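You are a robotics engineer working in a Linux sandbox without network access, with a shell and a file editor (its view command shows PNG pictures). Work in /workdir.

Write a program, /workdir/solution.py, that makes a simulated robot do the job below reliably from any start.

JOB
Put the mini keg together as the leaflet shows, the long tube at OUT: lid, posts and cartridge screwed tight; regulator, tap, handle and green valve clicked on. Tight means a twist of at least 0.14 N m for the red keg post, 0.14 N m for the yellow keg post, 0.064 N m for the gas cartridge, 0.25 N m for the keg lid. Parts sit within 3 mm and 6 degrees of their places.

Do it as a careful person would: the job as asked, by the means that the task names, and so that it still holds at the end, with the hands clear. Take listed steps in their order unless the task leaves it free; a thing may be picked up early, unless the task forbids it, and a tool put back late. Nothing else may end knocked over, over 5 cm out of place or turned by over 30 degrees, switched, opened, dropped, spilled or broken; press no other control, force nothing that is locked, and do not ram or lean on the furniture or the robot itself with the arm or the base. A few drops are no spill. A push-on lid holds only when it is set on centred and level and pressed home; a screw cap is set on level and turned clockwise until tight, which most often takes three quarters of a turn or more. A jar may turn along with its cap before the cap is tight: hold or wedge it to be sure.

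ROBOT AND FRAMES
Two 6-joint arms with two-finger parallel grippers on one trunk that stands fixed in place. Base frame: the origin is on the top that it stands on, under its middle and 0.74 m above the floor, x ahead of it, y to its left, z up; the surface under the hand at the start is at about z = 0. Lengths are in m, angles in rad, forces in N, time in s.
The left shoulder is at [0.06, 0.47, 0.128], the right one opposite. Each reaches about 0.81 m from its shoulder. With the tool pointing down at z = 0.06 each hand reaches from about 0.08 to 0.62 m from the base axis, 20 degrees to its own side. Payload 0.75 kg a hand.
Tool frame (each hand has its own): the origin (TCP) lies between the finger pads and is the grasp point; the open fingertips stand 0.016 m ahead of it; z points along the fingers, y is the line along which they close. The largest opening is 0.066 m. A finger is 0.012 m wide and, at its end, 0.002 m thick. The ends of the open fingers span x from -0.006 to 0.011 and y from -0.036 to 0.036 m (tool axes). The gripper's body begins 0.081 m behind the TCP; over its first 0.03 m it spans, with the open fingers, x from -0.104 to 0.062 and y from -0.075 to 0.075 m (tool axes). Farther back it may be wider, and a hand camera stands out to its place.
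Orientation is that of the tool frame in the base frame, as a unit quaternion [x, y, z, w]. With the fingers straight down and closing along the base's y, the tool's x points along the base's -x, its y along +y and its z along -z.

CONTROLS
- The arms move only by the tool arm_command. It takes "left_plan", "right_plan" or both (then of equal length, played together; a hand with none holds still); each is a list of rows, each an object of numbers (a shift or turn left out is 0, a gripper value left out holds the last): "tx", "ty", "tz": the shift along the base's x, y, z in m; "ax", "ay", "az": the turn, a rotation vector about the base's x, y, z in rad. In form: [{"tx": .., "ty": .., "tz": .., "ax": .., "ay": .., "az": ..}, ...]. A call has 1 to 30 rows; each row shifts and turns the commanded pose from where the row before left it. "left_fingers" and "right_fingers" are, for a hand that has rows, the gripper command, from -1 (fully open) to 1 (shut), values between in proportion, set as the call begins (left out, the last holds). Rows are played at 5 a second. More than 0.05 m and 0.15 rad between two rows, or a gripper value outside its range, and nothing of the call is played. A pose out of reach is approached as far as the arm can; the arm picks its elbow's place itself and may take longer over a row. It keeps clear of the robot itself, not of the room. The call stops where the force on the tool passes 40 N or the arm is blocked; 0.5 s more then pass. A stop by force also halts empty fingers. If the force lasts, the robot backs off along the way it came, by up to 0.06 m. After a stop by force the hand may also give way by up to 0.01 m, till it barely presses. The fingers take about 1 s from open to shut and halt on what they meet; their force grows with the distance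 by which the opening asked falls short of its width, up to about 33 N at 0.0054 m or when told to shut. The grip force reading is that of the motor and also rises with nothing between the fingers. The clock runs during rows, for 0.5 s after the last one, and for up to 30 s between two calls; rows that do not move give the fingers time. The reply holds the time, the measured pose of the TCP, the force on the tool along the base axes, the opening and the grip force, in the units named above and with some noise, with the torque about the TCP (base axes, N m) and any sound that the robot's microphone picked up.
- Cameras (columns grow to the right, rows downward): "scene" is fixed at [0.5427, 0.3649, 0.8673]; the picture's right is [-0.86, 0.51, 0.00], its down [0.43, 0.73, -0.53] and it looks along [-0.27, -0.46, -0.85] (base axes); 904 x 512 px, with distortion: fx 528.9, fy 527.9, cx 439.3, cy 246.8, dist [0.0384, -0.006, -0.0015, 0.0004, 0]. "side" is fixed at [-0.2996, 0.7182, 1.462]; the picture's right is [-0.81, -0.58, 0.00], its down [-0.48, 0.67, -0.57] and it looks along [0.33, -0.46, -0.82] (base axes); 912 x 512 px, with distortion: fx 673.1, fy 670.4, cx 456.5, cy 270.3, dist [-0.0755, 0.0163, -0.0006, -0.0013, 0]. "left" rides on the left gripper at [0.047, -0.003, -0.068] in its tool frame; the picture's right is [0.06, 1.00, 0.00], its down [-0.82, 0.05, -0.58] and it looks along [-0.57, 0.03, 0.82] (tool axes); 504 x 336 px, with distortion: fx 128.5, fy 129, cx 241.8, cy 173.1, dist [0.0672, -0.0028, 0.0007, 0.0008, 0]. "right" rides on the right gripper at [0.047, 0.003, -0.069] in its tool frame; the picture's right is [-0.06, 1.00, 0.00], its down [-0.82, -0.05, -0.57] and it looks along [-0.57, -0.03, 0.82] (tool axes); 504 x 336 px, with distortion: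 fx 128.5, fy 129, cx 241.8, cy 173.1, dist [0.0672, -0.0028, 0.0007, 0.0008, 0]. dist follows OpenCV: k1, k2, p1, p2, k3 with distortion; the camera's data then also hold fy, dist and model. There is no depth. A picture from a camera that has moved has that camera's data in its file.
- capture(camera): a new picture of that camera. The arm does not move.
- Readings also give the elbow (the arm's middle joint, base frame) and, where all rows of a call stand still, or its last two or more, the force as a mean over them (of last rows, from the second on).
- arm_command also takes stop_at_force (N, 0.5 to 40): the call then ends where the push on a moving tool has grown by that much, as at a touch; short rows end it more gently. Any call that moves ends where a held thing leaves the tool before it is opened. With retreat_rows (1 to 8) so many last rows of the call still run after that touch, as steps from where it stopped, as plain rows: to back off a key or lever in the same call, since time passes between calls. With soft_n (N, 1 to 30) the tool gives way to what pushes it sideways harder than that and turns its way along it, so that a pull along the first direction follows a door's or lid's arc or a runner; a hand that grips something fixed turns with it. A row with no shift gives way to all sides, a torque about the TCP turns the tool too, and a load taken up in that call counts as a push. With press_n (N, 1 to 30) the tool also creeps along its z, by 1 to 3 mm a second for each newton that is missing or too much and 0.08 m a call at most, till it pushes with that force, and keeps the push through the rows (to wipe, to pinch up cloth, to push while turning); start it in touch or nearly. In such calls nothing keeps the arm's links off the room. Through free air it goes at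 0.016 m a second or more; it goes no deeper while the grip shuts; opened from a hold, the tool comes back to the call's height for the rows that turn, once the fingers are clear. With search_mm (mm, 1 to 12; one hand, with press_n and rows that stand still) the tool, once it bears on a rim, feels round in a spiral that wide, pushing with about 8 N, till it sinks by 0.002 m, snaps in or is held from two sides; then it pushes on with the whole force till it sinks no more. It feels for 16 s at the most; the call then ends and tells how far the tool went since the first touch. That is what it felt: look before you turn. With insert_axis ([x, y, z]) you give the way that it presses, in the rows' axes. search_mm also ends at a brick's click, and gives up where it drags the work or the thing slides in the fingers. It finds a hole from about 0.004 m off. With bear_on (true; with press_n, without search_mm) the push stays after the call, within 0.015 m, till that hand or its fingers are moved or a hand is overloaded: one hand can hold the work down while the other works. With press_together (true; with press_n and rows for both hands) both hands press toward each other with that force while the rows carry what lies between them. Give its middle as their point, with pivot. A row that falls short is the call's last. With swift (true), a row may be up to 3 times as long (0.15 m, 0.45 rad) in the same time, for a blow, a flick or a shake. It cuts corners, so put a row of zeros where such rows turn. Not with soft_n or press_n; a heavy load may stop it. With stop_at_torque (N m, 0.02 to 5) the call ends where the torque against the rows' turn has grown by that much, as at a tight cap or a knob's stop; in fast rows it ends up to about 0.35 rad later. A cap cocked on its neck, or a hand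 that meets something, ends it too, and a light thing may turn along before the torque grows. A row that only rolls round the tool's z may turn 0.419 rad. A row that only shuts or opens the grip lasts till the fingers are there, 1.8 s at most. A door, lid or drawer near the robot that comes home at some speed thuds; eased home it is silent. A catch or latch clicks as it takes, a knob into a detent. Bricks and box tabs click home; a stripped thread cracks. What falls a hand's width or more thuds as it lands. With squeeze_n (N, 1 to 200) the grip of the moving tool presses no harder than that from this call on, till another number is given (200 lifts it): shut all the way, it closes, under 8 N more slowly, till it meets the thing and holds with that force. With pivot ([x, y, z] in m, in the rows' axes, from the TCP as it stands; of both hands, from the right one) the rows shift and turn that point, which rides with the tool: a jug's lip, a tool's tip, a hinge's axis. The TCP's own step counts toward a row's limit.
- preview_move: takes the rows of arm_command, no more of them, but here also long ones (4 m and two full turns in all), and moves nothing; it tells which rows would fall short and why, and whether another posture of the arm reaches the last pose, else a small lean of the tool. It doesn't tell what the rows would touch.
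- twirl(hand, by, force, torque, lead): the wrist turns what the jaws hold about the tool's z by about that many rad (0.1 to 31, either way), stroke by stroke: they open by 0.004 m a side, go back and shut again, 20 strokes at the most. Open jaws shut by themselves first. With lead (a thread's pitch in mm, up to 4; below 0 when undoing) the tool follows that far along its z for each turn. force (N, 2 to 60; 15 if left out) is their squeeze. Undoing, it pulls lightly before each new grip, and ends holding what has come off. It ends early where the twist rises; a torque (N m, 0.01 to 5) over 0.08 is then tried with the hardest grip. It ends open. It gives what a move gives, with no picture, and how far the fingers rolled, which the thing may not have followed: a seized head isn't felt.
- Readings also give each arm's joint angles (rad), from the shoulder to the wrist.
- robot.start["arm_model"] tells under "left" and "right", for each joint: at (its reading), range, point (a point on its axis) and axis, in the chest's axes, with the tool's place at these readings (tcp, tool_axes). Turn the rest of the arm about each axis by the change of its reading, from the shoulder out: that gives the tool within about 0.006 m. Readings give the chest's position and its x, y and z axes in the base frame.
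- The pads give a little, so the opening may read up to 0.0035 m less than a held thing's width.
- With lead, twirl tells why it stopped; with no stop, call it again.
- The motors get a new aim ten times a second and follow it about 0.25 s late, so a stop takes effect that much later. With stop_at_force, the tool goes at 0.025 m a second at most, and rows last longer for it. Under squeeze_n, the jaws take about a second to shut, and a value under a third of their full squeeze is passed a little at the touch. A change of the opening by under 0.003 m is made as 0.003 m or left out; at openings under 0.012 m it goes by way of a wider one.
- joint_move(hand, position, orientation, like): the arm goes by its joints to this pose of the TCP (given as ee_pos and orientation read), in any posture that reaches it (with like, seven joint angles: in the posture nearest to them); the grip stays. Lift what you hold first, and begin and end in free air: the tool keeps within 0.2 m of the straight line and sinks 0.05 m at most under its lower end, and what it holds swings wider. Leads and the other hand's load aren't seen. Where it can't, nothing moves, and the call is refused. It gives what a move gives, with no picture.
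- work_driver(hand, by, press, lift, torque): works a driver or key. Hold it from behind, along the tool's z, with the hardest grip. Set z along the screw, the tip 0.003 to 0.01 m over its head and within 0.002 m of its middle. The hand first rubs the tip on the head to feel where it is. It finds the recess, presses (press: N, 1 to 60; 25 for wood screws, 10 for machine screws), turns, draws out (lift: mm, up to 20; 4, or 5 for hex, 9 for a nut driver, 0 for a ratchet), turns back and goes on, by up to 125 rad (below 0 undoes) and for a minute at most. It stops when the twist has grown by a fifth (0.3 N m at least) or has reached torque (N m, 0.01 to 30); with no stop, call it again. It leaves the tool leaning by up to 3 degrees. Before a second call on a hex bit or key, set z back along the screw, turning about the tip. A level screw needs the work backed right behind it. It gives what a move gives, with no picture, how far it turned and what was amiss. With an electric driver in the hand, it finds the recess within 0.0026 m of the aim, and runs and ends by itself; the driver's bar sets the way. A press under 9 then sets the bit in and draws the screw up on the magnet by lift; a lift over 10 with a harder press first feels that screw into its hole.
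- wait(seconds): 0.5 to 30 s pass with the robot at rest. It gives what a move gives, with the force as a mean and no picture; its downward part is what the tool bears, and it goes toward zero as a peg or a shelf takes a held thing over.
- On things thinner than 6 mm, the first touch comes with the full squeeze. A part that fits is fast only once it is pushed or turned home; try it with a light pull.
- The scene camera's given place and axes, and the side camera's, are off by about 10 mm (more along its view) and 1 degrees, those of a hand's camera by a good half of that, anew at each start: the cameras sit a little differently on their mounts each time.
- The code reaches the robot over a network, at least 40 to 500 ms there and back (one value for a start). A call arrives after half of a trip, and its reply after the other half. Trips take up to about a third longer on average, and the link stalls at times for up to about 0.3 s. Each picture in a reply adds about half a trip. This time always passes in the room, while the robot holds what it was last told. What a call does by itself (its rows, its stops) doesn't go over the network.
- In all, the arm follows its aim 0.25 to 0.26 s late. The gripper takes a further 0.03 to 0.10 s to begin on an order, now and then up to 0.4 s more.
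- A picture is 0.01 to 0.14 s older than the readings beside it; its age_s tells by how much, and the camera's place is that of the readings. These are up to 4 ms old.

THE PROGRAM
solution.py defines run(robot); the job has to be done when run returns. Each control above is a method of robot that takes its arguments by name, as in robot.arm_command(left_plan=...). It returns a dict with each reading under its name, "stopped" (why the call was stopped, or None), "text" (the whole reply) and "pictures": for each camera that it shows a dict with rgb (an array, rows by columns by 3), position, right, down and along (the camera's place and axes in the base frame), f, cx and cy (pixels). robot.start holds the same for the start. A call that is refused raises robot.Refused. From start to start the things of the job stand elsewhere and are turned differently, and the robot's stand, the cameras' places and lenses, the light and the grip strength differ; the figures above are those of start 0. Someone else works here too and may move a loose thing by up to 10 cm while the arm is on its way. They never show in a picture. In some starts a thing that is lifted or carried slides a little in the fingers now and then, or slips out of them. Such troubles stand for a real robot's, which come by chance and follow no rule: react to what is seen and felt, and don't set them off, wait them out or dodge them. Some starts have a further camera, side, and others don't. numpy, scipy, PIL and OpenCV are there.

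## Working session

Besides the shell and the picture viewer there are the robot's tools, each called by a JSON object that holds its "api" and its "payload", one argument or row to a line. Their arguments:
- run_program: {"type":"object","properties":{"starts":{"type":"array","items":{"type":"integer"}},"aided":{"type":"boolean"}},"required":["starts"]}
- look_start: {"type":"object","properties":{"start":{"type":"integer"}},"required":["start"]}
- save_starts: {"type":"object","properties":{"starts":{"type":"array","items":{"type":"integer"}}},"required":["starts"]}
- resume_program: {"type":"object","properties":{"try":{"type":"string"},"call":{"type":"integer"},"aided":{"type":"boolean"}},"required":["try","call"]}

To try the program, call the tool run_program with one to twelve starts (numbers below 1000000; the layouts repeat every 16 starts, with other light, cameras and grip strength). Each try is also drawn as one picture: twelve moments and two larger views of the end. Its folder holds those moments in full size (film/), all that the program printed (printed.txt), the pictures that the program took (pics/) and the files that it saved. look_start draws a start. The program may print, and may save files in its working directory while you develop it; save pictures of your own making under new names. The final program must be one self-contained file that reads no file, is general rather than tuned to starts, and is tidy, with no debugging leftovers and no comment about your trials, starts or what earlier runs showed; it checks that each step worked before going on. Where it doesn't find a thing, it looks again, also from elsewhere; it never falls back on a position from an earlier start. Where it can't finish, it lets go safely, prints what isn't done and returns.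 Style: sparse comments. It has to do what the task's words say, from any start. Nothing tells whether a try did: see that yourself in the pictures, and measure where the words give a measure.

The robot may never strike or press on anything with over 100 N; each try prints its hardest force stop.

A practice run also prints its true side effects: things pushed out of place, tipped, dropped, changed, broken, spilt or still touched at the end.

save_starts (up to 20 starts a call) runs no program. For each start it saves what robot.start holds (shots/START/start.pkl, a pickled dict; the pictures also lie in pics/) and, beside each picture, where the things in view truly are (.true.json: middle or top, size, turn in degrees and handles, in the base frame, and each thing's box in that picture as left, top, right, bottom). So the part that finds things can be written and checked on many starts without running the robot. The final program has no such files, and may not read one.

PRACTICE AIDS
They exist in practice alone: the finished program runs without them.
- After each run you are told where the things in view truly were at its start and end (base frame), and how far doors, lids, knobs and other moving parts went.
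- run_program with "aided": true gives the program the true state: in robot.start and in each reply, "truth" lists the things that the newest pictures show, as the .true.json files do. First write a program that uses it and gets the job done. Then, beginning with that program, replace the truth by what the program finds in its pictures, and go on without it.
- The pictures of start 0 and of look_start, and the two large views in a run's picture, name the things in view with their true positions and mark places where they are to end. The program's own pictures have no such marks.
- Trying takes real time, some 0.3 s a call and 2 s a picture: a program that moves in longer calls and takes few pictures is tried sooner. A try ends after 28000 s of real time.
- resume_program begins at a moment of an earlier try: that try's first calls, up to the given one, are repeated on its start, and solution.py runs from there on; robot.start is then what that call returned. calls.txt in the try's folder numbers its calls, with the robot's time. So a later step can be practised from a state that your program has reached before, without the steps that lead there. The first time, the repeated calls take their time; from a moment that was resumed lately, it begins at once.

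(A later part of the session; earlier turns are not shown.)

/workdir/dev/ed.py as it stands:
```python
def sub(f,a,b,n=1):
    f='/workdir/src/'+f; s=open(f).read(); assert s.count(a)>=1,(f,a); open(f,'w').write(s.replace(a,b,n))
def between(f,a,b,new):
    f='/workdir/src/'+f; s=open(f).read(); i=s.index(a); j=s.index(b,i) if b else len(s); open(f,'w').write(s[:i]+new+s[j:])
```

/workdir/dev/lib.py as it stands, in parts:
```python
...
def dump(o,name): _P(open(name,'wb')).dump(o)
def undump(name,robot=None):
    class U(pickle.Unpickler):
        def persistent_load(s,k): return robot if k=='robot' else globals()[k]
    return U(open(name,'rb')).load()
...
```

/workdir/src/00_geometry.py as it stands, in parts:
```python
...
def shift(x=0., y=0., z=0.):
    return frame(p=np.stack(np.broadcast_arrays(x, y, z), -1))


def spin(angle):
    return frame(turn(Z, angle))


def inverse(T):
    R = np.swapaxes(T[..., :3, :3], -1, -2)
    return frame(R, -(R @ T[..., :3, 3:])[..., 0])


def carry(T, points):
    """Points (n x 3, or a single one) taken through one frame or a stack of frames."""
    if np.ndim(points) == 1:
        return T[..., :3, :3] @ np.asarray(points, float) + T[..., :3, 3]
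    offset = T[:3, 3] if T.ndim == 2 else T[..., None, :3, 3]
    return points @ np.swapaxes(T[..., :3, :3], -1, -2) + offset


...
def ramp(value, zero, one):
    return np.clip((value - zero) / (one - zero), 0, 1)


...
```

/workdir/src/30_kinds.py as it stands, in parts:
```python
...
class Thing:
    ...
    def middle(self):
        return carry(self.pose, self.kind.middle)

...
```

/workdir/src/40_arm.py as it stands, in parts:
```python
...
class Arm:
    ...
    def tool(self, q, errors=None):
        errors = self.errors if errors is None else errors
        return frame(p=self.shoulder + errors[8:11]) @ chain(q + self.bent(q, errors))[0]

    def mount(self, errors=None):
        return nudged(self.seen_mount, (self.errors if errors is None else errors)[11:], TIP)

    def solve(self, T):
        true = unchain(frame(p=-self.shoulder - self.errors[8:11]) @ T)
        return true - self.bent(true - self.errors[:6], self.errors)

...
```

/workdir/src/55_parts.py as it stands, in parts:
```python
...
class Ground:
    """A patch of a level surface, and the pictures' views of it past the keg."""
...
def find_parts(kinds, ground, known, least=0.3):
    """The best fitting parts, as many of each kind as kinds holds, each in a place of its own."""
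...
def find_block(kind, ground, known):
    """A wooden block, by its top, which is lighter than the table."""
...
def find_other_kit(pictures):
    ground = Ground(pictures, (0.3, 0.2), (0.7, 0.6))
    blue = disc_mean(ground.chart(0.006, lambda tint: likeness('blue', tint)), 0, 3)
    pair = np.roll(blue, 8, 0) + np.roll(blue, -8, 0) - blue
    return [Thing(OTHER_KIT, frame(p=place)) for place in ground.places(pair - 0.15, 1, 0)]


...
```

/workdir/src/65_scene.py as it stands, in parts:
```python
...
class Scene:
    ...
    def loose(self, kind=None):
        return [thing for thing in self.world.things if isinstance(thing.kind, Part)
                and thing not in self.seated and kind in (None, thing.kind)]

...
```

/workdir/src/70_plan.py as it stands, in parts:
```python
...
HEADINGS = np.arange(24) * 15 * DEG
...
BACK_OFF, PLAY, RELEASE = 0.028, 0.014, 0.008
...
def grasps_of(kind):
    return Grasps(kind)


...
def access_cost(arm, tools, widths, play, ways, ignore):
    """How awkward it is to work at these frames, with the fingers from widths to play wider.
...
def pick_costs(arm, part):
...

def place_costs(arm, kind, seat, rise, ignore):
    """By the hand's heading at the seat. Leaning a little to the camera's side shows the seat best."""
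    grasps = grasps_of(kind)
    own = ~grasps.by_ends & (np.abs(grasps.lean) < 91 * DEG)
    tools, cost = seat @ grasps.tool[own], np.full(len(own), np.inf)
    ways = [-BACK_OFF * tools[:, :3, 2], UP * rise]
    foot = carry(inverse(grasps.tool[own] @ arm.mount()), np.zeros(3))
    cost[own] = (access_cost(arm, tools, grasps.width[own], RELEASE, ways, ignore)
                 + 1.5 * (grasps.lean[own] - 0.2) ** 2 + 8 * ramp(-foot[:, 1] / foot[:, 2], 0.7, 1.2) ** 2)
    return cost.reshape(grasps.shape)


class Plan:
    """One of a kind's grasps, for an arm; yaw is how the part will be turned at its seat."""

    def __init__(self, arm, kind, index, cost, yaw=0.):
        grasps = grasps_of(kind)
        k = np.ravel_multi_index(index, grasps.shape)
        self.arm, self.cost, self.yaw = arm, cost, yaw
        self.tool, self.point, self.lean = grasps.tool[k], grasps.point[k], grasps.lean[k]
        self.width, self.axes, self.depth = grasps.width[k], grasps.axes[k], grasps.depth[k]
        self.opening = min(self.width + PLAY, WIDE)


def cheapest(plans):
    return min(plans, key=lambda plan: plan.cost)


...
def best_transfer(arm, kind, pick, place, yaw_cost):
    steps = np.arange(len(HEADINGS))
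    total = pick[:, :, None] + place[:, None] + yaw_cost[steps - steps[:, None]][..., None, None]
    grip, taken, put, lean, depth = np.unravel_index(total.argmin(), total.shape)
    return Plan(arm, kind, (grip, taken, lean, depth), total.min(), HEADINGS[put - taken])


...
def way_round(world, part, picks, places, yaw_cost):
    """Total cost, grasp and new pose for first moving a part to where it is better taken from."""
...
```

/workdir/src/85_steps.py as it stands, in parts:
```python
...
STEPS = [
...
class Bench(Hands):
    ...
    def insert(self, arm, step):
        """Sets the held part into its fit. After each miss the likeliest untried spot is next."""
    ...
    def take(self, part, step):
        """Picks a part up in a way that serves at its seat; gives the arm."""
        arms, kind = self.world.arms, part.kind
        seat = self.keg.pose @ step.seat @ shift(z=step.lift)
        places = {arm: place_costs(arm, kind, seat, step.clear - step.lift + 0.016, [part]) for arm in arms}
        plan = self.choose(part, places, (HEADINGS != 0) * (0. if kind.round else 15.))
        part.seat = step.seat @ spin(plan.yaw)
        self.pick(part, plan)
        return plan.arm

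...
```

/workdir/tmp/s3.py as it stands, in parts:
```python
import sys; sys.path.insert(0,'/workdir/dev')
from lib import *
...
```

```bash
cd /workdir; python3 tmp/j.py 046_start58 041_start58 3 425 436;  python3 tmp/j.py 046_start58 041_start58 3 465 491
```

```text
425 l 10 da  -9.4 -47.5  88.2  38.7 -83.1 -51.1 | dq  -8.4 -21.7  83.1  27.9 -83.7 -37.0 | e  -7.8  -7.8  34.4  19.2 -20.8 -13.5 | dP  -0.8   1.6 -10.8
428 l  2 da  -0.0  58.4   0.0  -0.0  -0.0   0.0 | dq  -3.0  22.3  20.3   5.2 -20.6  -5.0 | e  -4.8  28.5  14.1  14.0  -0.2  -8.5 | dP  -0.1  -1.1 -21.7
429 l  2 da  -0.4  -0.2  -0.0  -1.3   0.9   0.6 | dq  -1.7   1.3   2.9   2.1  -2.4  -2.0 | e  -3.5  27.1  11.1  10.7   3.1  -5.9 | dP  -0.8  -0.4  -1.9
430 l  2 da   0.5  -3.0  -1.9   0.4   1.4  -0.4 | dq  -0.5   0.1   0.0  -0.1   4.0   0.0 | e  -2.6  24.0   9.3  11.2   0.6  -6.3 | dP  -0.7   0.1  -0.7
431 l  2 da   0.8  -3.2  -2.2   1.4  -1.8  -0.9 | dq  -0.0   0.0  -1.8   1.0   3.1   0.0 | e  -1.7  20.7   8.9  11.5  -4.3  -7.2 | dP  -0.1   0.1   0.3
432 l  2 da   0.8  -2.5  -1.7   1.1  -3.1  -1.3 | dq   0.1   0.7  -7.8   0.0   6.9  -2.0 | e  -1.0  17.6  15.1  12.6 -14.4  -6.5 | dP   0.1  -0.4   2.0
433 l  2 da   0.8   0.2   0.2   2.6  -3.1  -0.9 | dq   0.1   0.0   2.9   2.0 -17.1  -3.0 | e  -0.2  17.7  12.4  13.2  -0.4  -4.4 | dP   1.7  -0.8   1.2
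434 l  2 da  -0.0  25.6   0.0  -0.0  -0.0   0.0 | dq  -0.1  13.5  -0.5   2.0   8.8  -0.0 | e  -0.1  29.9  12.9  11.2  -9.2  -4.4 | dP  -0.4   0.3 -10.6
435 l  2 da  -0.0   6.3   0.0  -0.0  -0.0   0.0 | dq  -0.4   4.6  -0.4  -0.1  -2.1   0.0 | e   0.3  31.6  13.2  11.3  -7.0  -4.4 | dP   0.1  -0.5  -2.7
436 l  2 da  -0.0   2.4   0.0  -0.0  -0.0   0.0 | dq  -0.2   2.4  -0.2  -0.0  -0.2   0.0 | e   0.5  31.6  13.4  11.4  -6.8  -4.4 | dP  -0.0  -0.2  -1.6
band   2.0  16.2   6.7   2.0   2.0   2.0 q [-0.9082  0.73    0.95   -0.1831  0.6103  0.206 ] Jz [-0.     -0.7032 -0.4587 -0.0222 -0.1574 -0.0001]
465 l  6 da  -9.4   5.0  48.5  43.7 -33.6 -51.5 | dq  -0.6   4.1  41.1  39.7 -36.5 -52.0 | e  -2.4  14.8   5.5   8.3  -7.4  -2.9 | dP   2.6  -0.0 -13.7
468 l  2 da   0.0   5.4   0.0   0.0  -0.0  -0.0 | dq  -0.6   0.5   7.2   4.1  -9.0  -7.0 | e  -1.9  19.7  -1.6   4.1   1.6   4.1 | dP  -0.2  -0.6  -2.1
469 l  2 da   0.0   1.3   0.0   0.0  -0.0  -0.0 | dq  -0.0   0.4   2.3   2.0  -3.9  -0.0 | e  -1.9  20.6  -3.9   2.2   5.5   4.1 | dP   0.1  -0.3  -0.7
470 l  2 da   2.8   3.3   1.5  10.0  -7.5  -3.2 | dq  -0.4   9.1  -6.9   7.9   2.0   2.0 | e   1.3  14.9   4.5   4.3  -3.9  -1.2 | dP   1.3  -1.1  -2.6
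471 l  2 da   1.5  -2.7  -2.4   4.8   0.0  -5.6 | dq   0.3   0.3   0.3   0.0  -3.8   0.0 | e   2.6  11.9   1.7   9.1  -0.1  -6.8 | dP   0.1  -0.5   0.1
472 l  2 da   1.4  -3.2  -2.7   4.5   3.2  -5.3 | dq  -0.2  -0.3  -0.3  11.0   3.8 -12.0 | e   4.2   8.9  -0.6   2.5  -0.6  -0.1 | dP   1.2   1.0   0.5
473 l  2 da   0.7  -2.6  -2.2  -0.6   1.2  -3.0 | dq   0.0   0.7  -1.0   2.9   0.6  -7.0 | e   4.8   5.6  -1.8  -0.9  -0.1   4.0 | dP   0.4   0.0   0.1
474 l  2 da   0.3  -2.8  -2.2  -1.4   2.1  -0.7 | dq   1.6   0.3  -0.8  -0.9   2.9   1.0 | e   3.5   2.6  -3.1  -1.4  -0.8   2.3 | dP   0.9   0.8  -0.3
475 l  2 da  -0.0  29.1   0.0   0.0  -0.0  -0.0 | dq   1.2  11.9 -15.7   3.2   0.4   2.0 | e   2.3  20.0  12.6  -4.6  -1.3   0.3 | dP   2.2  -2.3  -0.7
476 l  2 da  -0.0  11.9   0.0   0.0  -0.0  -0.0 | dq   0.7   3.2  -4.8  -0.3  -1.4   2.0 | e   1.5  28.7  17.4  -4.3   0.1  -1.7 | dP   0.7  -0.8   0.1
477 l  2 da  -0.0   3.3   0.0   0.0  -0.0  -0.0 | dq   0.2  -0.1   1.8   2.1  -4.1  -2.0 | e   1.4  32.0  15.6  -6.3   4.2   0.3 | dP   0.2  -0.3  -0.1
478 l  2 da   0.0 -56.6  -0.0  -0.0   0.0   0.0 | dq   0.5 -15.0  22.9   0.1  -2.7  -9.0 | e   0.9  -9.8  -7.3  -6.4   6.9   9.3 | dP  -1.3   3.6   0.1
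479 l  2 da   0.0 -10.6  -0.0  -0.0   0.0   0.0 | dq   0.2  -7.3  -0.5  -3.9   2.7   2.0 | e   0.7 -13.2  -6.8  -2.5   4.2   7.3 | dP  -0.5   1.0   4.4
480 l  2 da   0.0  -3.1  -0.0  -0.0   0.0   0.0 | dq   0.1  -1.0   0.3  -0.0  -0.1   2.0 | e   0.6 -15.4  -7.1  -2.5   4.3   5.3 | dP  -0.0   0.1   0.5
481 l  2 da   0.0  -2.3  -0.0  -0.0   0.0   0.0 | dq  -0.5  -0.2  -2.1  -1.1   3.9   3.0 | e   1.1 -17.5  -5.0  -1.4   0.4   2.3 | dP  -0.3   0.2   0.5
482 l  2 da   0.0  -1.6  -0.0  -0.0   0.0   0.0 | dq   0.3  -0.6  -1.2  -2.1   1.2   0.0 | e   0.8 -18.4  -3.8   0.7  -0.8   2.3 | dP  -0.0   0.1   0.6
485 l  5 da  -5.7 -15.4  64.4  22.8 -70.0 -13.7 | dq  -2.9 -19.2  58.7  21.2 -62.0 -12.0 | e  -1.9 -14.9   1.9   2.2  -8.8   0.6 | dP  -3.8  -1.0  -4.3
486 l  2 da   0.1   2.1   1.1  -0.7  -5.8   0.1 | dq  -0.4  -1.5   4.0  -0.0 -13.6  -3.0 | e  -1.5 -11.4  -1.0   1.5  -1.0   3.6 | dP  -0.8  -1.5   0.9
487 l  2 da   0.4   1.8   1.2   1.3   2.7   1.3 | dq  -0.2  -0.5   3.5   2.9   2.9  -4.0 | e  -0.8  -9.0  -3.3  -0.0  -1.2   9.0 | dP   0.1   0.9  -1.4
488 l  2 da   0.2   0.9   0.2   1.7  -1.6   1.3 | dq  -0.0  -0.3  -0.1   2.0   0.0   5.0 | e  -0.6  -7.8  -3.0  -0.3  -2.8   5.3 | dP   0.2   0.1   0.4
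489 l  2 da   0.3   1.2   0.5  -0.9  -2.0  -1.0 | dq   0.1  -0.5   0.2   0.0  -1.7  -0.0 | e  -0.4  -6.1  -2.6  -1.2  -3.0   4.3 | dP   0.0  -0.1   0.5
490 l  2 da   0.0  36.9   0.0   0.0  -0.0  -0.0 | dq  -0.1  13.0  -0.8   0.1  -3.6   6.0 | e  -0.4  18.0  -1.9  -1.3   0.5  -1.7 | dP   0.4  -1.9  -7.8
491 l  2 da   0.0  10.9   0.0   0.0  -0.0  -0.0 | dq   0.2  15.2   0.1   2.0   0.0  -4.0 | e  -0.5  13.9  -2.0  -3.3   0.5   2.3 | dP   0.8  -1.2 -10.0
band   2.0  15.2   6.7   2.0   2.0   2.0 q [-1.2021  0.5743  1.0521  0.5361  0.7141  2.466 ] Jz [ 0.     -0.6702 -0.4572  0.0728 -0.1335 -0.    ]
```

```bash
cd /workdir; python3 - <<'E'
import sys; sys.path.insert(0,'dev')
from ed import *
between('70_plan.py','def place_costs','class Plan','''def place_costs(arm, kind, seat, rise, play, ignore):
    """By the hand's heading at the seat.

    Leaning a little to the camera's side shows the seat best; a stretched arm misses a fine fit."""
    grasps = grasps_of(kind)
    own = ~grasps.by_ends & (np.abs(grasps.lean) < 91 * DEG)
    tools, cost = seat @ grasps.tool[own], np.full(len(own), np.inf)
    ways = [-BACK_OFF * tools[:, :3, 2], UP * rise]
    foot = carry(inverse(grasps.tool[own] @ arm.mount()), np.zeros(3))
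    stretch = ramp(np.nan_to_num(arm.solve(tools)[:, 2]), 1.4, 0.7)
    cost[own] = (access_cost(arm, tools, grasps.width[own], RELEASE, ways, ignore)
                 + 1.5 * (grasps.lean[own] - 0.2) ** 2 + 8 * ramp(-foot[:, 1] / foot[:, 2], 0.7, 1.2) ** 2
                 + 6 * MM / play * stretch ** 2)
    return cost.reshape(grasps.shape)


''')
sub('85_steps.py','step.clear - step.lift + 0.016, [part])','step.clear - step.lift + 0.016, step.play, [part])')
E
cat > tmp/p1.py <<'E'
import sys; sys.path.insert(0,'/workdir/dev')
from lib import *
import lib
lib.note=lambda *a:None
for f in sys.argv[1:]:
    S=undump(f); B=S['B']; w=B.world; pics=S['pics']; t0=time.time()
    w.things=[t for t in w.things if not isinstance(t.kind,Part) and not len(t.kind.holes) and t.kind is not OTHER_KIT]
    w.things+=find_other_kit(pics); ground=Ground(pics,WORK_LOW,WORK_HIGH,keg=B.keg)
    for kind in BLOCKS: w.things += find_block(kind, ground, w.things)
    w.things += find_parts(PARTS, ground, w.things, 0.2); dump(B,f.replace('sv_','sc_'))
E
cat > tmp/p2.py <<'E'
import sys; sys.path.insert(0,'/workdir/dev')
from lib import *
for f in sys.argv[1:]:
    B=undump(f); w=B.world; out=[]; t0=time.time()
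    for step in STEPS:
        part=max(B.loose(step.kind),key=lambda p:p.middle[1]); kind=part.kind
        seat=B.keg.pose@step.seat@shift(z=step.lift)
        places={a:place_costs(a,kind,seat,step.clear-step.lift+.016,step.play,[part]) for a in w.arms}
        yc=(HEADINGS != 0) * (0. if kind.round else 15.); picks={a:pick_costs(a,part) for a in w.arms}
        plan=cheapest(best_transfer(a,kind,picks[a],places[a],yc) for a in w.arms); s=f'{kind.name[:4]} {plan.cost:.1f}'
        if plan.cost>5:
            cost,first,pose=way_round(w,part,picks,places,yc)
            s+=f'>R{cost:.1f}'
            if cost+2<plan.cost:
                part.pose=pose; plan=cheapest(best_transfer(a,kind,pick_costs(a,part),places[a],yc) for a in w.arms); s+='*'
        q=plan.arm.solve(seat@spin(plan.yaw)@plan.tool)
        out.append(s+f'{plan.arm.side[0]}{plan.lean/DEG:.0f}/{q[2]:.1f}')
        part.seat=step.seat@spin(plan.yaw); part.pose=B.keg.pose@part.seat; B.seated.append(part)
    print(f[-6:-4],f'{time.time()-t0:.0f}s',' | '.join(out),flush=True)
E
(python3 tmp/p1.py tmp/sv_039_start{49,50,51,52,53}.pkl; python3 tmp/p2.py tmp/sc_039_start{49,50,51,52,53}.pkl) > tmp/o1 2>&1 & (python3 tmp/p1.py tmp/sv_039_start55.pkl tmp/sv_041*; python3 tmp/p2.py tmp/sc_039_start55.pkl tmp/sc_041*) > tmp/o2 2>&1; wait; cat tmp/o1 tmp/o2
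```

```text
49 65s gask 2.3r0/1.4 | lid 0.3r7/1.4 | gree 9.2>R2.2*r52/1.5 | shor 1.9l52/1.2 | long 2.7r-52/1.6 | popp 0.6r15/1.3 | popp 0.3r7/1.6 | red  3.4r-68/1.4 | yell 5.9>R1.1*r45/1.4 | regu 6.8>R3.3*r22/1.3 | tap 4.0r82/2.2 | cart 0.3r30/1.4 | hand 4.4r82/1.7
50 41s gask 2.3r0/1.3 | lid 0.4r15/1.5 | gree 4.5r-68/1.6 | shor 0.1l22/1.4 | long 2.5l-45/1.2 | popp 0.6l22/1.4 | popp 1.8l45/1.3 | red  2.1l52/1.5 | yell 1.2r52/1.5 | regu 17.4>R2.3*l22/1.3 | tap 1.7r60/1.9 | cart 2.2l60/1.6 | hand 3.3r90/1.8
51 47s gask 2.2r0/1.4 | lid 0.3r7/1.6 | gree inf>R3.8*l52/1.4 | shor 0.1r22/1.6 | long 2.4r-52/1.8 | popp 0.4r15/1.5 | popp 0.8r7/1.8 | red  3.8l75/1.6 | yell 0.0r15/1.9 | regu 19.0>R4.9*r-45/1.9 | tap 1.3r52/2.1 | cart 3.6r90/1.5 | hand 1.3r45/2.2
52 56s gask 2.4r0/1.5 | lid 0.3r7/1.7 | gree inf>R11.2*r52/1.6 | shor 0.0r15/1.6 | long 0.9r30/2.2 | popp 0.4r15/1.6 | popp 0.3r7/1.9 | red  0.4l30/1.3 | yell 1.8r60/1.7 | regu inf>R5.9*r-45/2.0 | tap 2.1r52/2.2 | cart 6.0>R2.3*r52/1.5 | hand 0.9r45/2.3
53 60s gask 2.2r0/1.4 | lid 0.3r7/1.6 | gree 1.7r52/1.4 | shor 0.3l30/1.5 | long 3.0l-52/1.3 | popp 0.4r15/1.4 | popp 0.9r30/2.1 | red  5.5>R1.2*l52/1.5 | yell 3.6r68/1.8 | regu 21.5>R4.8*r52/1.9 | tap 4.1r60/2.3 | cart 0.1r22/1.4 | hand inf>R2.5*r45/2.2
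55 48s gask 2.2r0/1.4 | lid 0.3r7/1.6 | gree 6.1>R2.3*r52/1.4 | shor 0.6l38/1.3 | long 1.4l-38/1.4 | popp 5.8>R7.1l45/1.5 | popp 0.3r7/1.7 | red  1.5l60/1.4 | yell 3.3r75/2.4 | regu 17.2>R2.4*l38/1.3 | tap 1.9r60/2.3 | cart 3.6r90/1.7 | hand 1.0r45/2.1
56 39s gask 2.2r0/1.4 | lid 0.3r7/1.4 | gree 3.2r-52/1.5 | shor 0.2l22/1.4 | long 2.3l-45/1.2 | popp 0.6l22/1.4 | popp 1.7l45/1.3 | red  2.4l60/1.6 | yell 3.0r45/1.5 | regu 17.4>R1.9*l22/1.3 | tap 1.9r60/2.1 | cart 2.0l60/1.4 | hand 1.1r45/2.1
57 64s gask 3.7r0/1.4 | lid 0.3r7/1.5 | gree 4.5r-68/1.5 | shor 0.6l38/1.3 | long 2.8r-52/1.7 | popp 1.1l38/1.4 | popp 2.0r22/1.9 | red  inf>R1.2*l52/1.5 | yell 1.3r52/1.7 | regu 18.8>R3.9*r-45/1.8 | tap 2.5r75/2.1 | cart 2.1l60/1.5 | hand 10.6>R2.1*r45/2.1
58 29s gask 2.4r0/1.2 | lid 0.3r15/1.4 | gree inf>R5.9*l52/1.2 | shor 2.8r52/1.5 | long 2.8l-52/1.2 | popp 7.1>R2.2*r45/1.4 | popp 0.3r7/1.5 | red  1.5r52/1.5 | yell 1.9r52/1.5 | regu 2.8r52/1.7 | tap 2.0r60/2.2 | cart 4.9l-75/1.2 | hand 1.4r45/2.0
59 54s gask 2.2r0/1.4 | lid 0.3r15/1.5 | gree 6.8>R2.4*r52/1.5 | shor 0.0l7/1.4 | long 0.9l30/1.3 | popp 0.3l7/1.4 | popp 0.4r15/1.7 | red  2.3l68/1.5 | yell 0.0r7/1.6 | regu 17.4>R1.6*l7/1.4 | tap 2.5r75/2.2 | cart 0.1l15/1.3 | hand 5.2>R1.0*r45/2.1
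```

```bash
cd /workdir && wc -l src/*.py && cat solution.py && cat dev/wrap.py && ls
```

```text
   117 src/00_geometry.py
   301 src/10_vision.py
   125 src/20_hand.py
   164 src/30_kinds.py
   357 src/40_arm.py
   109 src/50_find.py
   227 src/55_parts.py
   130 src/60_survey.py
   145 src/65_scene.py
   186 src/70_plan.py
   142 src/80_handle.py
   318 src/85_steps.py
    23 src/90_run.py
  2344 total
import sys; sys.path.insert(0,'/workdir/dev')
from wrap import *
run=rest_of(*{57:('041_start57/state5.pkl',9),58:('041_start58/state3.pkl',5),56:('041_start56/state4.pkl',7)}[start_no()])
"""dev entry: the real run() with logging, truth lines and a state saved after each step"""
import sys; sys.path.insert(0,'/workdir/dev')
import lib
from lib import *
Thing.__str__=lambda p:(lambda t:'err '+str(np.round((p.middle-t['centre'])*1e3).astype(int).tolist())+f' tilt {t["tilt"]:.0f}' if t else '')(truth_of(p.kind,p.middle))
_complete=Bench.complete; _init=Bench.__init__; _recover=Bench.recover; _sits=Bench.sits
def save(B,k): dump(dict(w=B.world,B=B,n=ROBOT[0].n,k=k),f'state{k}.pkl'); note('SAVED',k,'t',float(B.world.reading['clock']))
def complete(B,step):
    _complete(B,step)
    if step.thread: say_truth(step.kind,carry(B.keg.pose,step.seat[:3,3]))
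    save(B,STEPS.index(step)+1)
def init(B,w): _init(B,w); save(B,0)
def sits(B,part,step,pictures):
    r=_sits(B,part,step,pictures); say_truth(step.kind,carry(B.keg.pose,step.seat[:3,3])); return r
Bench.complete=complete; Bench.__init__=init; Bench.sits=sits
@guarded
def whole(robot): lib.run(robot)
def rest_of(path,last=13):
    @guarded
    def run(robot):
        S=resumed(robot,glob.glob('/workdir/runs/'+path)[0]); B=S['B']; B.__class__=Bench
        try:
            for step in STEPS[S.get('k',12):last]: B.complete(step)
        except Trouble as e: print('Stopped',e)
        clear_away(B.world,B)
    return run
dev
pics
runs
shots
solution.py
src
start0
tmp
```

```bash
cd /workdir && cat src/85_steps.py src/90_run.py
```

```text
# ---------------------------------------------------------------- putting parts on

class Thread:
    """Pitch (mm) and turns of a thread; where the part is held (height and width, mm); the
    squeeze and the push on it (N); and the wrist's torque that shows it to be tight (N m)."""

    def __init__(self, pitch, turns, height, width, squeeze, push, tight):
        self.pitch, self.height, self.width = np.array([pitch, height, width]) * MM
        self.turns, self.squeeze, self.push, self.tight = turns, squeeze, push, tight


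class Step:
    """A part's seat on the keg (x, z) and the way there, in mm.

    Counted from the seat, the part is free at clear, meets the narrow fit at mouth, is let go at
    lift and then stands at rest."""

    def __init__(self, kind, x, z, play, mouth, lift, rest, clear=0, thread=None, click=False):
        self.kind, self.seat, self.thread, self.click = kind, shift(x * MM, 0, z * MM), thread, click
        self.mouth, self.lift, self.rest, self.clear = np.array([mouth, lift, rest, max(clear, mouth)]) * MM
        self.play = play * MM


POST_THREAD = Thread(1.5, 3, 28, 17.4, 200, 2, 0.26)
STEPS = [
    Step(GASKET, 0, 112, 2, 14, 13, 0),
    Step(LID, 0, 118, 1.2, 8, 4, 4, thread=Thread(2, 2, 10, 53.6, 28, 6, 0.58)),
    Step(VALVE, 0, 125.5, 1.5, 6.5, 3.5, 3.5, click=True),
    Step(SHORT_TUBE, -PORT_X, 90, 0.9, 34, 22, 0),
    Step(LONG_TUBE, PORT_X, 20, 0.9, 104, 24, 0),
    Step(POPPET, -PORT_X, 120, 0.4, 6, 0, 0),
    Step(POPPET, PORT_X, 120, 0.4, 6, 0, 0),
    Step(RED_POST, -PORT_X, 112.7, 1.2, 11.3, 4.5, 4.5, 32, POST_THREAD),
    Step(YELLOW_POST, PORT_X, 112.7, 1.2, 11.3, 4.5, 4.5, 32, POST_THREAD),
    Step(REGULATOR, -PORT_X, 128, 0.7, 17.5, 1, 1, click=True),
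    Step(TAP, PORT_X, 128, 0.7, 17.5, 1, 1, click=True),
    Step(CARTRIDGE, -PORT_X, 159, 0.8, 9, 3, 3, thread=Thread(1, 3, 31, 17.8, 22, 2, 0.15)),
    Step(HANDLE, PORT_X, 158.5, 1.2, 10.5, 1.5, 1.5, click=True)]
SPOTS = grid(span(4, 0.25), span(4, 0.25), [0]) * MM
SEAT_DOUBT = np.array([0.7 * MM, 0.7 * MM, 1 * MM, 0.03, 0.03, 0.05])
ATTEMPTS, PECKS, LIGHT = 7, 16, 6.


class Bench(Hands):
    """Puts the parts on the keg."""

    def watch(self, arm, step, home):
        """Brings the other hand to where its camera sees the seat from another side; gives that arm."""
        other, seat = self.world.other(arm), home @ arm.grip
        point, above = carry(seat, UP * step.mouth), shift(z=step.mouth + 0.004)
        q, eyes = viewpoints(other, point, (0.13, 0.15, 0.18, 0.22, 0.27), range(-75, 31, 10), 0.02, 36)
        tools = [arm.pose, shift(z=step.lift) @ home, arm.within_reach(home @ shift(z=-BACK_OFF))]
        centres, radii = arm.balls(arm.solve(np.array(tools)), arm.plan.width + RELEASE)
        marks = np.vstack([carry(seat, ring(step.kind.foot + MM, 8, step.mouth + z)) for z in (0.001, 0.005, 0.009)])
        blockers = blockers_of(self.near(point, [arm.load], 0.1)) + [(hand_hulls(arm.opening), above @ home)]
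        own = (above @ home @ arm.mount())[:3, 3]
        worth = np.sin(angle_between(eyes - point, own - point)) / norm(eyes - point) * ramp(unit(eyes - point)[:, 2], 0, 0.3)
        options = []
        for k in np.argsort(-worth)[:150]:
            balls, sizes = other.balls(q[k])
            if np.nanmin(norm(balls[:, None, None] - centres) - sizes[:, None, None] - radii) > 0.03:
                seen = 1 - hidden(eyes[k], marks, blockers).mean()
                options.append((worth[k] * seen - 0.15 * effort(q[k], other.q), k))
        for value, k in sorted(options, reverse=True)[:3]:
            note('watch', value, (eyes[k] - point) * 1e3, angle_between(eyes[k] - point, own - point) / DEG)
            try:
                other.travel(q[k], rest=2)
                return other
            except Trouble:
                other.relax()

    def aim(self, arm):
        """Looks at the held part and the keg; gives the tool frame that has the part in its seat."""
        if abs(arm.opening - arm.plan.held) > 3 * MM:
            raise Trouble(f'the {arm.load.kind.name} has slipped')
        seat = arm.load.seat
        keg, pictures = self.register([eye.look() for eye in (self.witness, arm) if eye], seat[:3, 3])
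        load = self.sight_load(pictures)
        for picture in pictures: shown('aim' + picture.arm.side[0], picture, (arm.load.kind, load.pose), (KEG, keg))
        return frame((flat_pose(keg) @ seat)[:3, :3], carry(keg, seat[:3, 3])) @ inverse(arm.grip)

    def hover(self, arm, step):
        self.witness, home = None, self.keg.pose @ arm.load.seat @ inverse(arm.grip)
        arm.travel(arm.solve(arm.within_reach(shift(z=step.clear + 0.02) @ home)), 2)
        self.witness = self.watch(arm, step, home)
        arm.slide(shift(z=step.clear + 0.008) @ self.aim(arm), step=0.004, rest=2, learn=0.8)
        if step.clear > step.mouth:
            home = self.aim(arm)
            self.centre(arm, carry(home, arm.grip[:3, 3]) + UP * (step.clear + 0.004), 0.7 * MM)
            arm.slide(shift(z=step.mouth - step.clear + 0.003) @ arm.pose, step=0.005, rest=2, learn=0.5)

    def centre(self, arm, spot, within):
        """Brings the held part's foot to a spot, leaving the hand turned as it is."""
        foot = arm.grip[:3, 3]
        arm.dip(foot, spot[2])
        return arm.settle(frame(p=spot - carry(arm.pose, foot)) @ arm.pose, foot, within, 1.5 * MM)

    def lower(self, arm, step, level):
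        """Whether the held part goes down into its fit under a light push; level is the seat's."""
        foot, floor = arm.grip[:3, 3], max(step.rest, step.mouth - 0.009)
        if step.kind is GASKET:
            return bool(arm.dip(foot, level + step.lift, LIGHT))
        height = arm.dip(foot, level + floor - 0.002, LIGHT) - level
        if step.kind is VALVE:
            arm.feel_in(22)
            note('felt', height * 1e3, self.world.reading['text'].split('first touch')[-1][:60].replace('\n', ' '))
            return True
        return height < (step.mouth + floor) / 2 - 0.0005

    def insert(self, arm, step):
        """Sets the held part into its fit. After each miss the likeliest untried spot is next."""
        odds, presses = (1 + (norm(SPOTS) / MM) ** 2) ** -2, 0
        hits = np.exp(-(norm(SPOTS[:, None] - SPOTS) / (step.play + 0.3 * MM)) ** 2)
        for _ in range(PECKS):
            home = self.aim(arm)
            if angle_between((arm.pose @ arm.grip)[:3, 2], UP) > (1.5 if step.kind is LONG_TUBE else 3) * DEG:
                note('upright', angle_between((arm.pose @ arm.grip)[:3, 2], UP) / DEG)
                arm.slide(shift(z=step.mouth + 0.007) @ home, step=0.004, rest=2, learn=0.5)
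            aside, foot = SPOTS[(hits @ odds).argmax()], arm.grip[:3, 3]
            seat = carry(home, foot)
            self.centre(arm, seat + aside + UP * (step.mouth + 0.003), 0.3 * MM)
            before = carry(arm.pose, foot) - seat
            inside = self.lower(arm, step, seat[2])
            landed = carry(arm.pose, foot) - seat
            note('try', aside[:2] * 1e3, 'from', before * 1e3, 'to', landed * 1e3, 'mouth', step.mouth * 1e3, arm.read('wrist_force'), inside)
            if inside:
                seen = self.aim(arm)
                note('IN seen', (carry(arm.pose, arm.grip[:3, 3]) - carry(seen, arm.grip[:3, 3])) * 1e3)
                if not step.click or self.click(arm):
                    return self.sink(arm, seat + UP * step.lift)
                presses += 1
            odds = odds * (1 - 0.8 * np.exp(-(norm(SPOTS - landed * [1, 1, 0]) / (step.play + 0.3 * MM)) ** 2))
            arm.dip(foot, seat[2] + step.mouth + 0.007)
            if presses > 2:
                break
        raise Trouble(f'the {step.kind.name} does not go in')

    def sink(self, arm, spot):
        """Takes the foot of a tube that has found its port on down to a spot."""
        start = arm.pose
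        way = carry(start, arm.grip[:3, 3])[2] - spot[2]
        for down in np.linspace(0, way, int(way / 0.025) + 2)[1:] if way > 0.006 else ():
            arm.slide(shift(z=-down) @ start, step=0.005, rest=2, learn=0.5)
            note('sink', (arm.pose[:3, 3] - start[:3, 3]) * 1e3, arm.read('wrist_force'))
        arm.relax()

    def click(self, arm):
        """Presses harder and harder, and once more after the snap."""
        q = arm.q
        for force in (10, 15, 20, 25, 29, 33):
            snapped = self.world.snaps
            arm.press(q, arm.grip[:3, 3], force)
            note('press', force, arm.read('wrist_force'))
            if snapped:
                break
        arm.relax()
        return self.world.snaps

    def pat(self, arm):
        """Pushes the gasket down round the neck with the tips of the open fingers."""
        down = frame(arm.pose[:3, :3], self.keg.middle + UP * 0.005) @ frame(p=-TIP)
        arm.set_fingers(0.045)
        arm.slide(shift(z=0.02) @ down, rest=2)
        arm.settle(shift(z=0.02) @ down, TIP, 1 * MM, 2 * MM, 2)
        arm.slide(down, step=0.004, rest=2)
        note('pat', (arm.pose[:3, 3] - down[:3, 3]) * 1e3, arm.read('wrist_force'))
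        arm.withdraw(BACK_OFF)

    def sits(self, part, step, pictures):
        """Whether the pictures show a part standing in its seat."""
        kind = part.kind
        keg, pictures = self.register(pictures, part.seat[:3, 3])
        T = keg @ part.seat @ shift(z=step.rest)
        blockers = blockers_of(self.near(T[:3, 3], [part], 0.05))
        fit = Fit(pictures, edges_of(kind, blockers), T, kind.middle, SEAT_DOUBT, (2, 1.5), slack=VIEW_SLACK)
        score = merit(kind, fit, pictures, blockers)
        note('sits', kind.name, score, fit.score, fit.count, difference(T, fit.pose, fit.about) * 1e3)
        for picture in pictures[-2:]: shown('sits' + picture.arm.side[0], picture, (kind, fit.pose))
        return score > 0.12

    def mark_seated(self, part, height):
        part.seat, part.turns, part.jams = part.seat @ shift(z=height), 0., 0
        part.pose = self.keg.pose @ part.seat
        self.seated.append(part)

    def screw(self, part, step):
        """Turns a part clockwise, stroke by stroke, till the torque shows that it is tight."""
        thread, facing = step.thread, part.pose[:3, :3]
        plan = cheapest(best_stroke(arm, part, thread.height, thread.width) for arm in self.world.arms)
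        if not np.isfinite(plan.cost):
            raise Trouble(f'no way to turn the {part.kind.name}')
        arm = plan.arm
        note('stroke', arm.side, plan.cost, plan.arc / DEG, plan.lean / DEG)
        park(self.world.other(arm))
        self.close_in(part, plan)
        while True:
            start, axis = part.pose @ plan.tool, part.pose[:3, 3]

            def sunk(angle):
                return min(thread.pitch * angle / (2 * np.pi), part.seat[2, 3] - step.seat[2, 3])

            def turned(angles):
                q = arm.solve(np.array([nudged(start, np.r_[0, 0, -sunk(a), 0, 0, -a], axis) for a in angles]))
                if not arm.reaches(q, -0.1).all():
                    raise Trouble('out of reach')
                return q

            self.grip(part, plan, thread.squeeze)
            arm.load = None
            angle, tight = self.stroke(arm, part, plan.arc, thread, turned)
            arm.relax()
            arm.set_fingers(plan.opening)
            if tight:
                break
            if part.turns > thread.turns + 1.5:
                raise Trouble(f'the {part.kind.name} does not get tight')
            arm.follow(turned(np.linspace(angle, 0, int(angle / 0.14) + 2)), rest=2)
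            part.seat = shift(z=-sunk(angle)) @ part.seat
            picture = arm.look()
            self.sight_keg([picture], part.seat[:3, 3])
            part.pose = frame(facing, part.pose[:3, 3])
            self.recheck(part, [picture])
            arm.settle(part.pose @ plan.tool, UP * DEPTHS[1], 0.6 * MM, 1.5 * MM, 3)
        part.seat, part.tight = step.seat, True
        arm.withdraw(BACK_OFF)
        self.find_keg(arm)

    def stroke(self, arm, part, arc, thread, turned):
        """How far the held part was turned, and whether it got tight."""
        angle, opening, log, tight = 0., arm.opening, [], False
        while angle < arc - 0.05 and not tight:
            near_end = part.turns > thread.turns - 0.25
            way = np.linspace(angle, min(angle + (0.25 if near_end else 0.5), arc), 7)
            path = turned(way)
            stopped = arm.follow(path[1:], rest=0, force=thread.push, stop_at_torque=0.75 * thread.tight)
            angle = way[-1]
            if stopped:
                angle = np.interp(arm.q[5], path[:, 5], way)
                arm.follow(turned(angle + np.arange(1, 5) * 0.03), rest=0, force=thread.push)
                angle += 0.12
            part.turns += (angle - way[0]) / (2 * np.pi)
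            slipped, torque = arm.opening < opening - 2.5 * MM, arm.read('torque')[2]
            part.jams += (stopped or slipped) and part.turns > thread.turns
            tight = torque > thread.tight or part.jams > 1
            log.append(f'{"S" * int(stopped)}{"X" * int(slipped)}{torque * 100:.0f}/{arm.read("wrist_force")[2]:.0f}')
            if slipped:
                break
        note('stroke', ' '.join(log), arm.opening * 1e3, 'turns', part.turns, tight)
        return angle, tight

    def take(self, part, step):
        """Picks a part up in a way that serves at its seat; gives the arm."""
        arms, kind = self.world.arms, part.kind
        seat = self.keg.pose @ step.seat @ shift(z=step.lift)
        places = {arm: place_costs(arm, kind, seat, step.clear - step.lift + 0.016, step.play, [part]) for arm in arms}
        plan = self.choose(part, places, (HEADINGS != 0) * (0. if kind.round else 15.))
        part.seat = step.seat @ spin(plan.yaw)
        self.pick(part, plan)
        return plan.arm

    def attempt(self, step):
        if not self.part:
            parts = self.loose(step.kind) or [self.search(step.kind)]
            if parts == [None]:
                raise Trouble(f'the {step.kind.name} was not found')
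            self.part = max(parts, key=lambda part: part.middle[1])
            self.part.seat = step.seat
        part = self.part
        if part not in self.seated:
            arm = next((arm for arm in self.world.arms if arm.load), None) or self.take(part, step)
            self.hover(arm, step)
            self.insert(arm, step)
            self.let_go(arm)
            if step.kind is GASKET:
                self.pat(arm)
            if not self.sits(part, step, [eye.look() for eye in (self.witness, arm) if eye]) and not step.click:
                raise Trouble(f'the {part.kind.name} is not in its seat')
            self.mark_seated(part, 0 if step.click else step.rest)
        if step.thread and not getattr(part, 'tight', False):
            self.screw(part, step)

    def recover(self, step, keep):
        """Frees the hands and looks where the keg and the part now are. keep: go on with a held part."""
        part, arms = self.part, self.world.arms
        seat = self.keg.pose @ step.seat
        for arm in arms:
            if arm.load and step.click and self.world.snaps:
                self.let_go(arm)
            foot = carry(arm.pose, arm.grip[:3, 3]) - seat[:3, 3] if arm.load else np.ones(3)
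            self.free_hand(arm, max(0.02, step.clear + 0.01 - foot[2]) if norm(foot[:2]) < 0.02 else 0.02)
        arm = max(arms, key=lambda arm: effort(arm.q, home_angles(arm)) + 9 * bool(arm.load))
        if arm.load and not (keep and abs(arm.opening - arm.plan.held) < 3 * MM):
            self.set_aside(arm)
        self.find_keg(arm)
        if not part or arm.load or part in self.seated:
            return
        if step.click and self.world.snaps:
            return self.mark_seated(part, 0)
        self.part, seat = None, self.keg.pose @ part.seat
        if norm((part.middle - seat[:3, 3])[:2]) < 0.04 and self.sits(
                part, step, close_views(self.world, carry(seat, UP * part.kind.height))):
            self.part, part.pose = part, self.keg.pose @ part.seat @ shift(z=step.rest)
            if not step.click:
                self.mark_seated(part, step.rest)
        else:
            self.look_near(part.kind, part.middle, part)

    def complete(self, step):
        self.part, self.world.snaps = None, 0
        for failures in range(ATTEMPTS):
            try:
                if failures:
                    self.recover(step, failures % 2)
                return self.attempt(step)
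            except Trouble as trouble:
                note('TROUBLE', trouble)
                if failures == ATTEMPTS - 1:
                    raise
def clear_away(world, bench):
    """Sets down whatever is still held and takes both hands away."""
    for arm in world.arms:
        try:
            if bench:
                bench.free_hand(arm)
            if arm.load:
                bench.set_aside(arm)
            park(arm)
        except Trouble as trouble:
            print(f'The {arm.side} hand could not be cleared: {trouble}')


def run(robot):
    world, bench, left = World(robot), None, list(STEPS)
    try:
        bench = Bench(world)
        while left:
            bench.complete(left[0])
            left.pop(0)
    except Trouble as trouble:
        print(f'Stopped: {trouble}. Not done:', ', '.join(step.kind.name for step in left))
    clear_away(world, bench)
```

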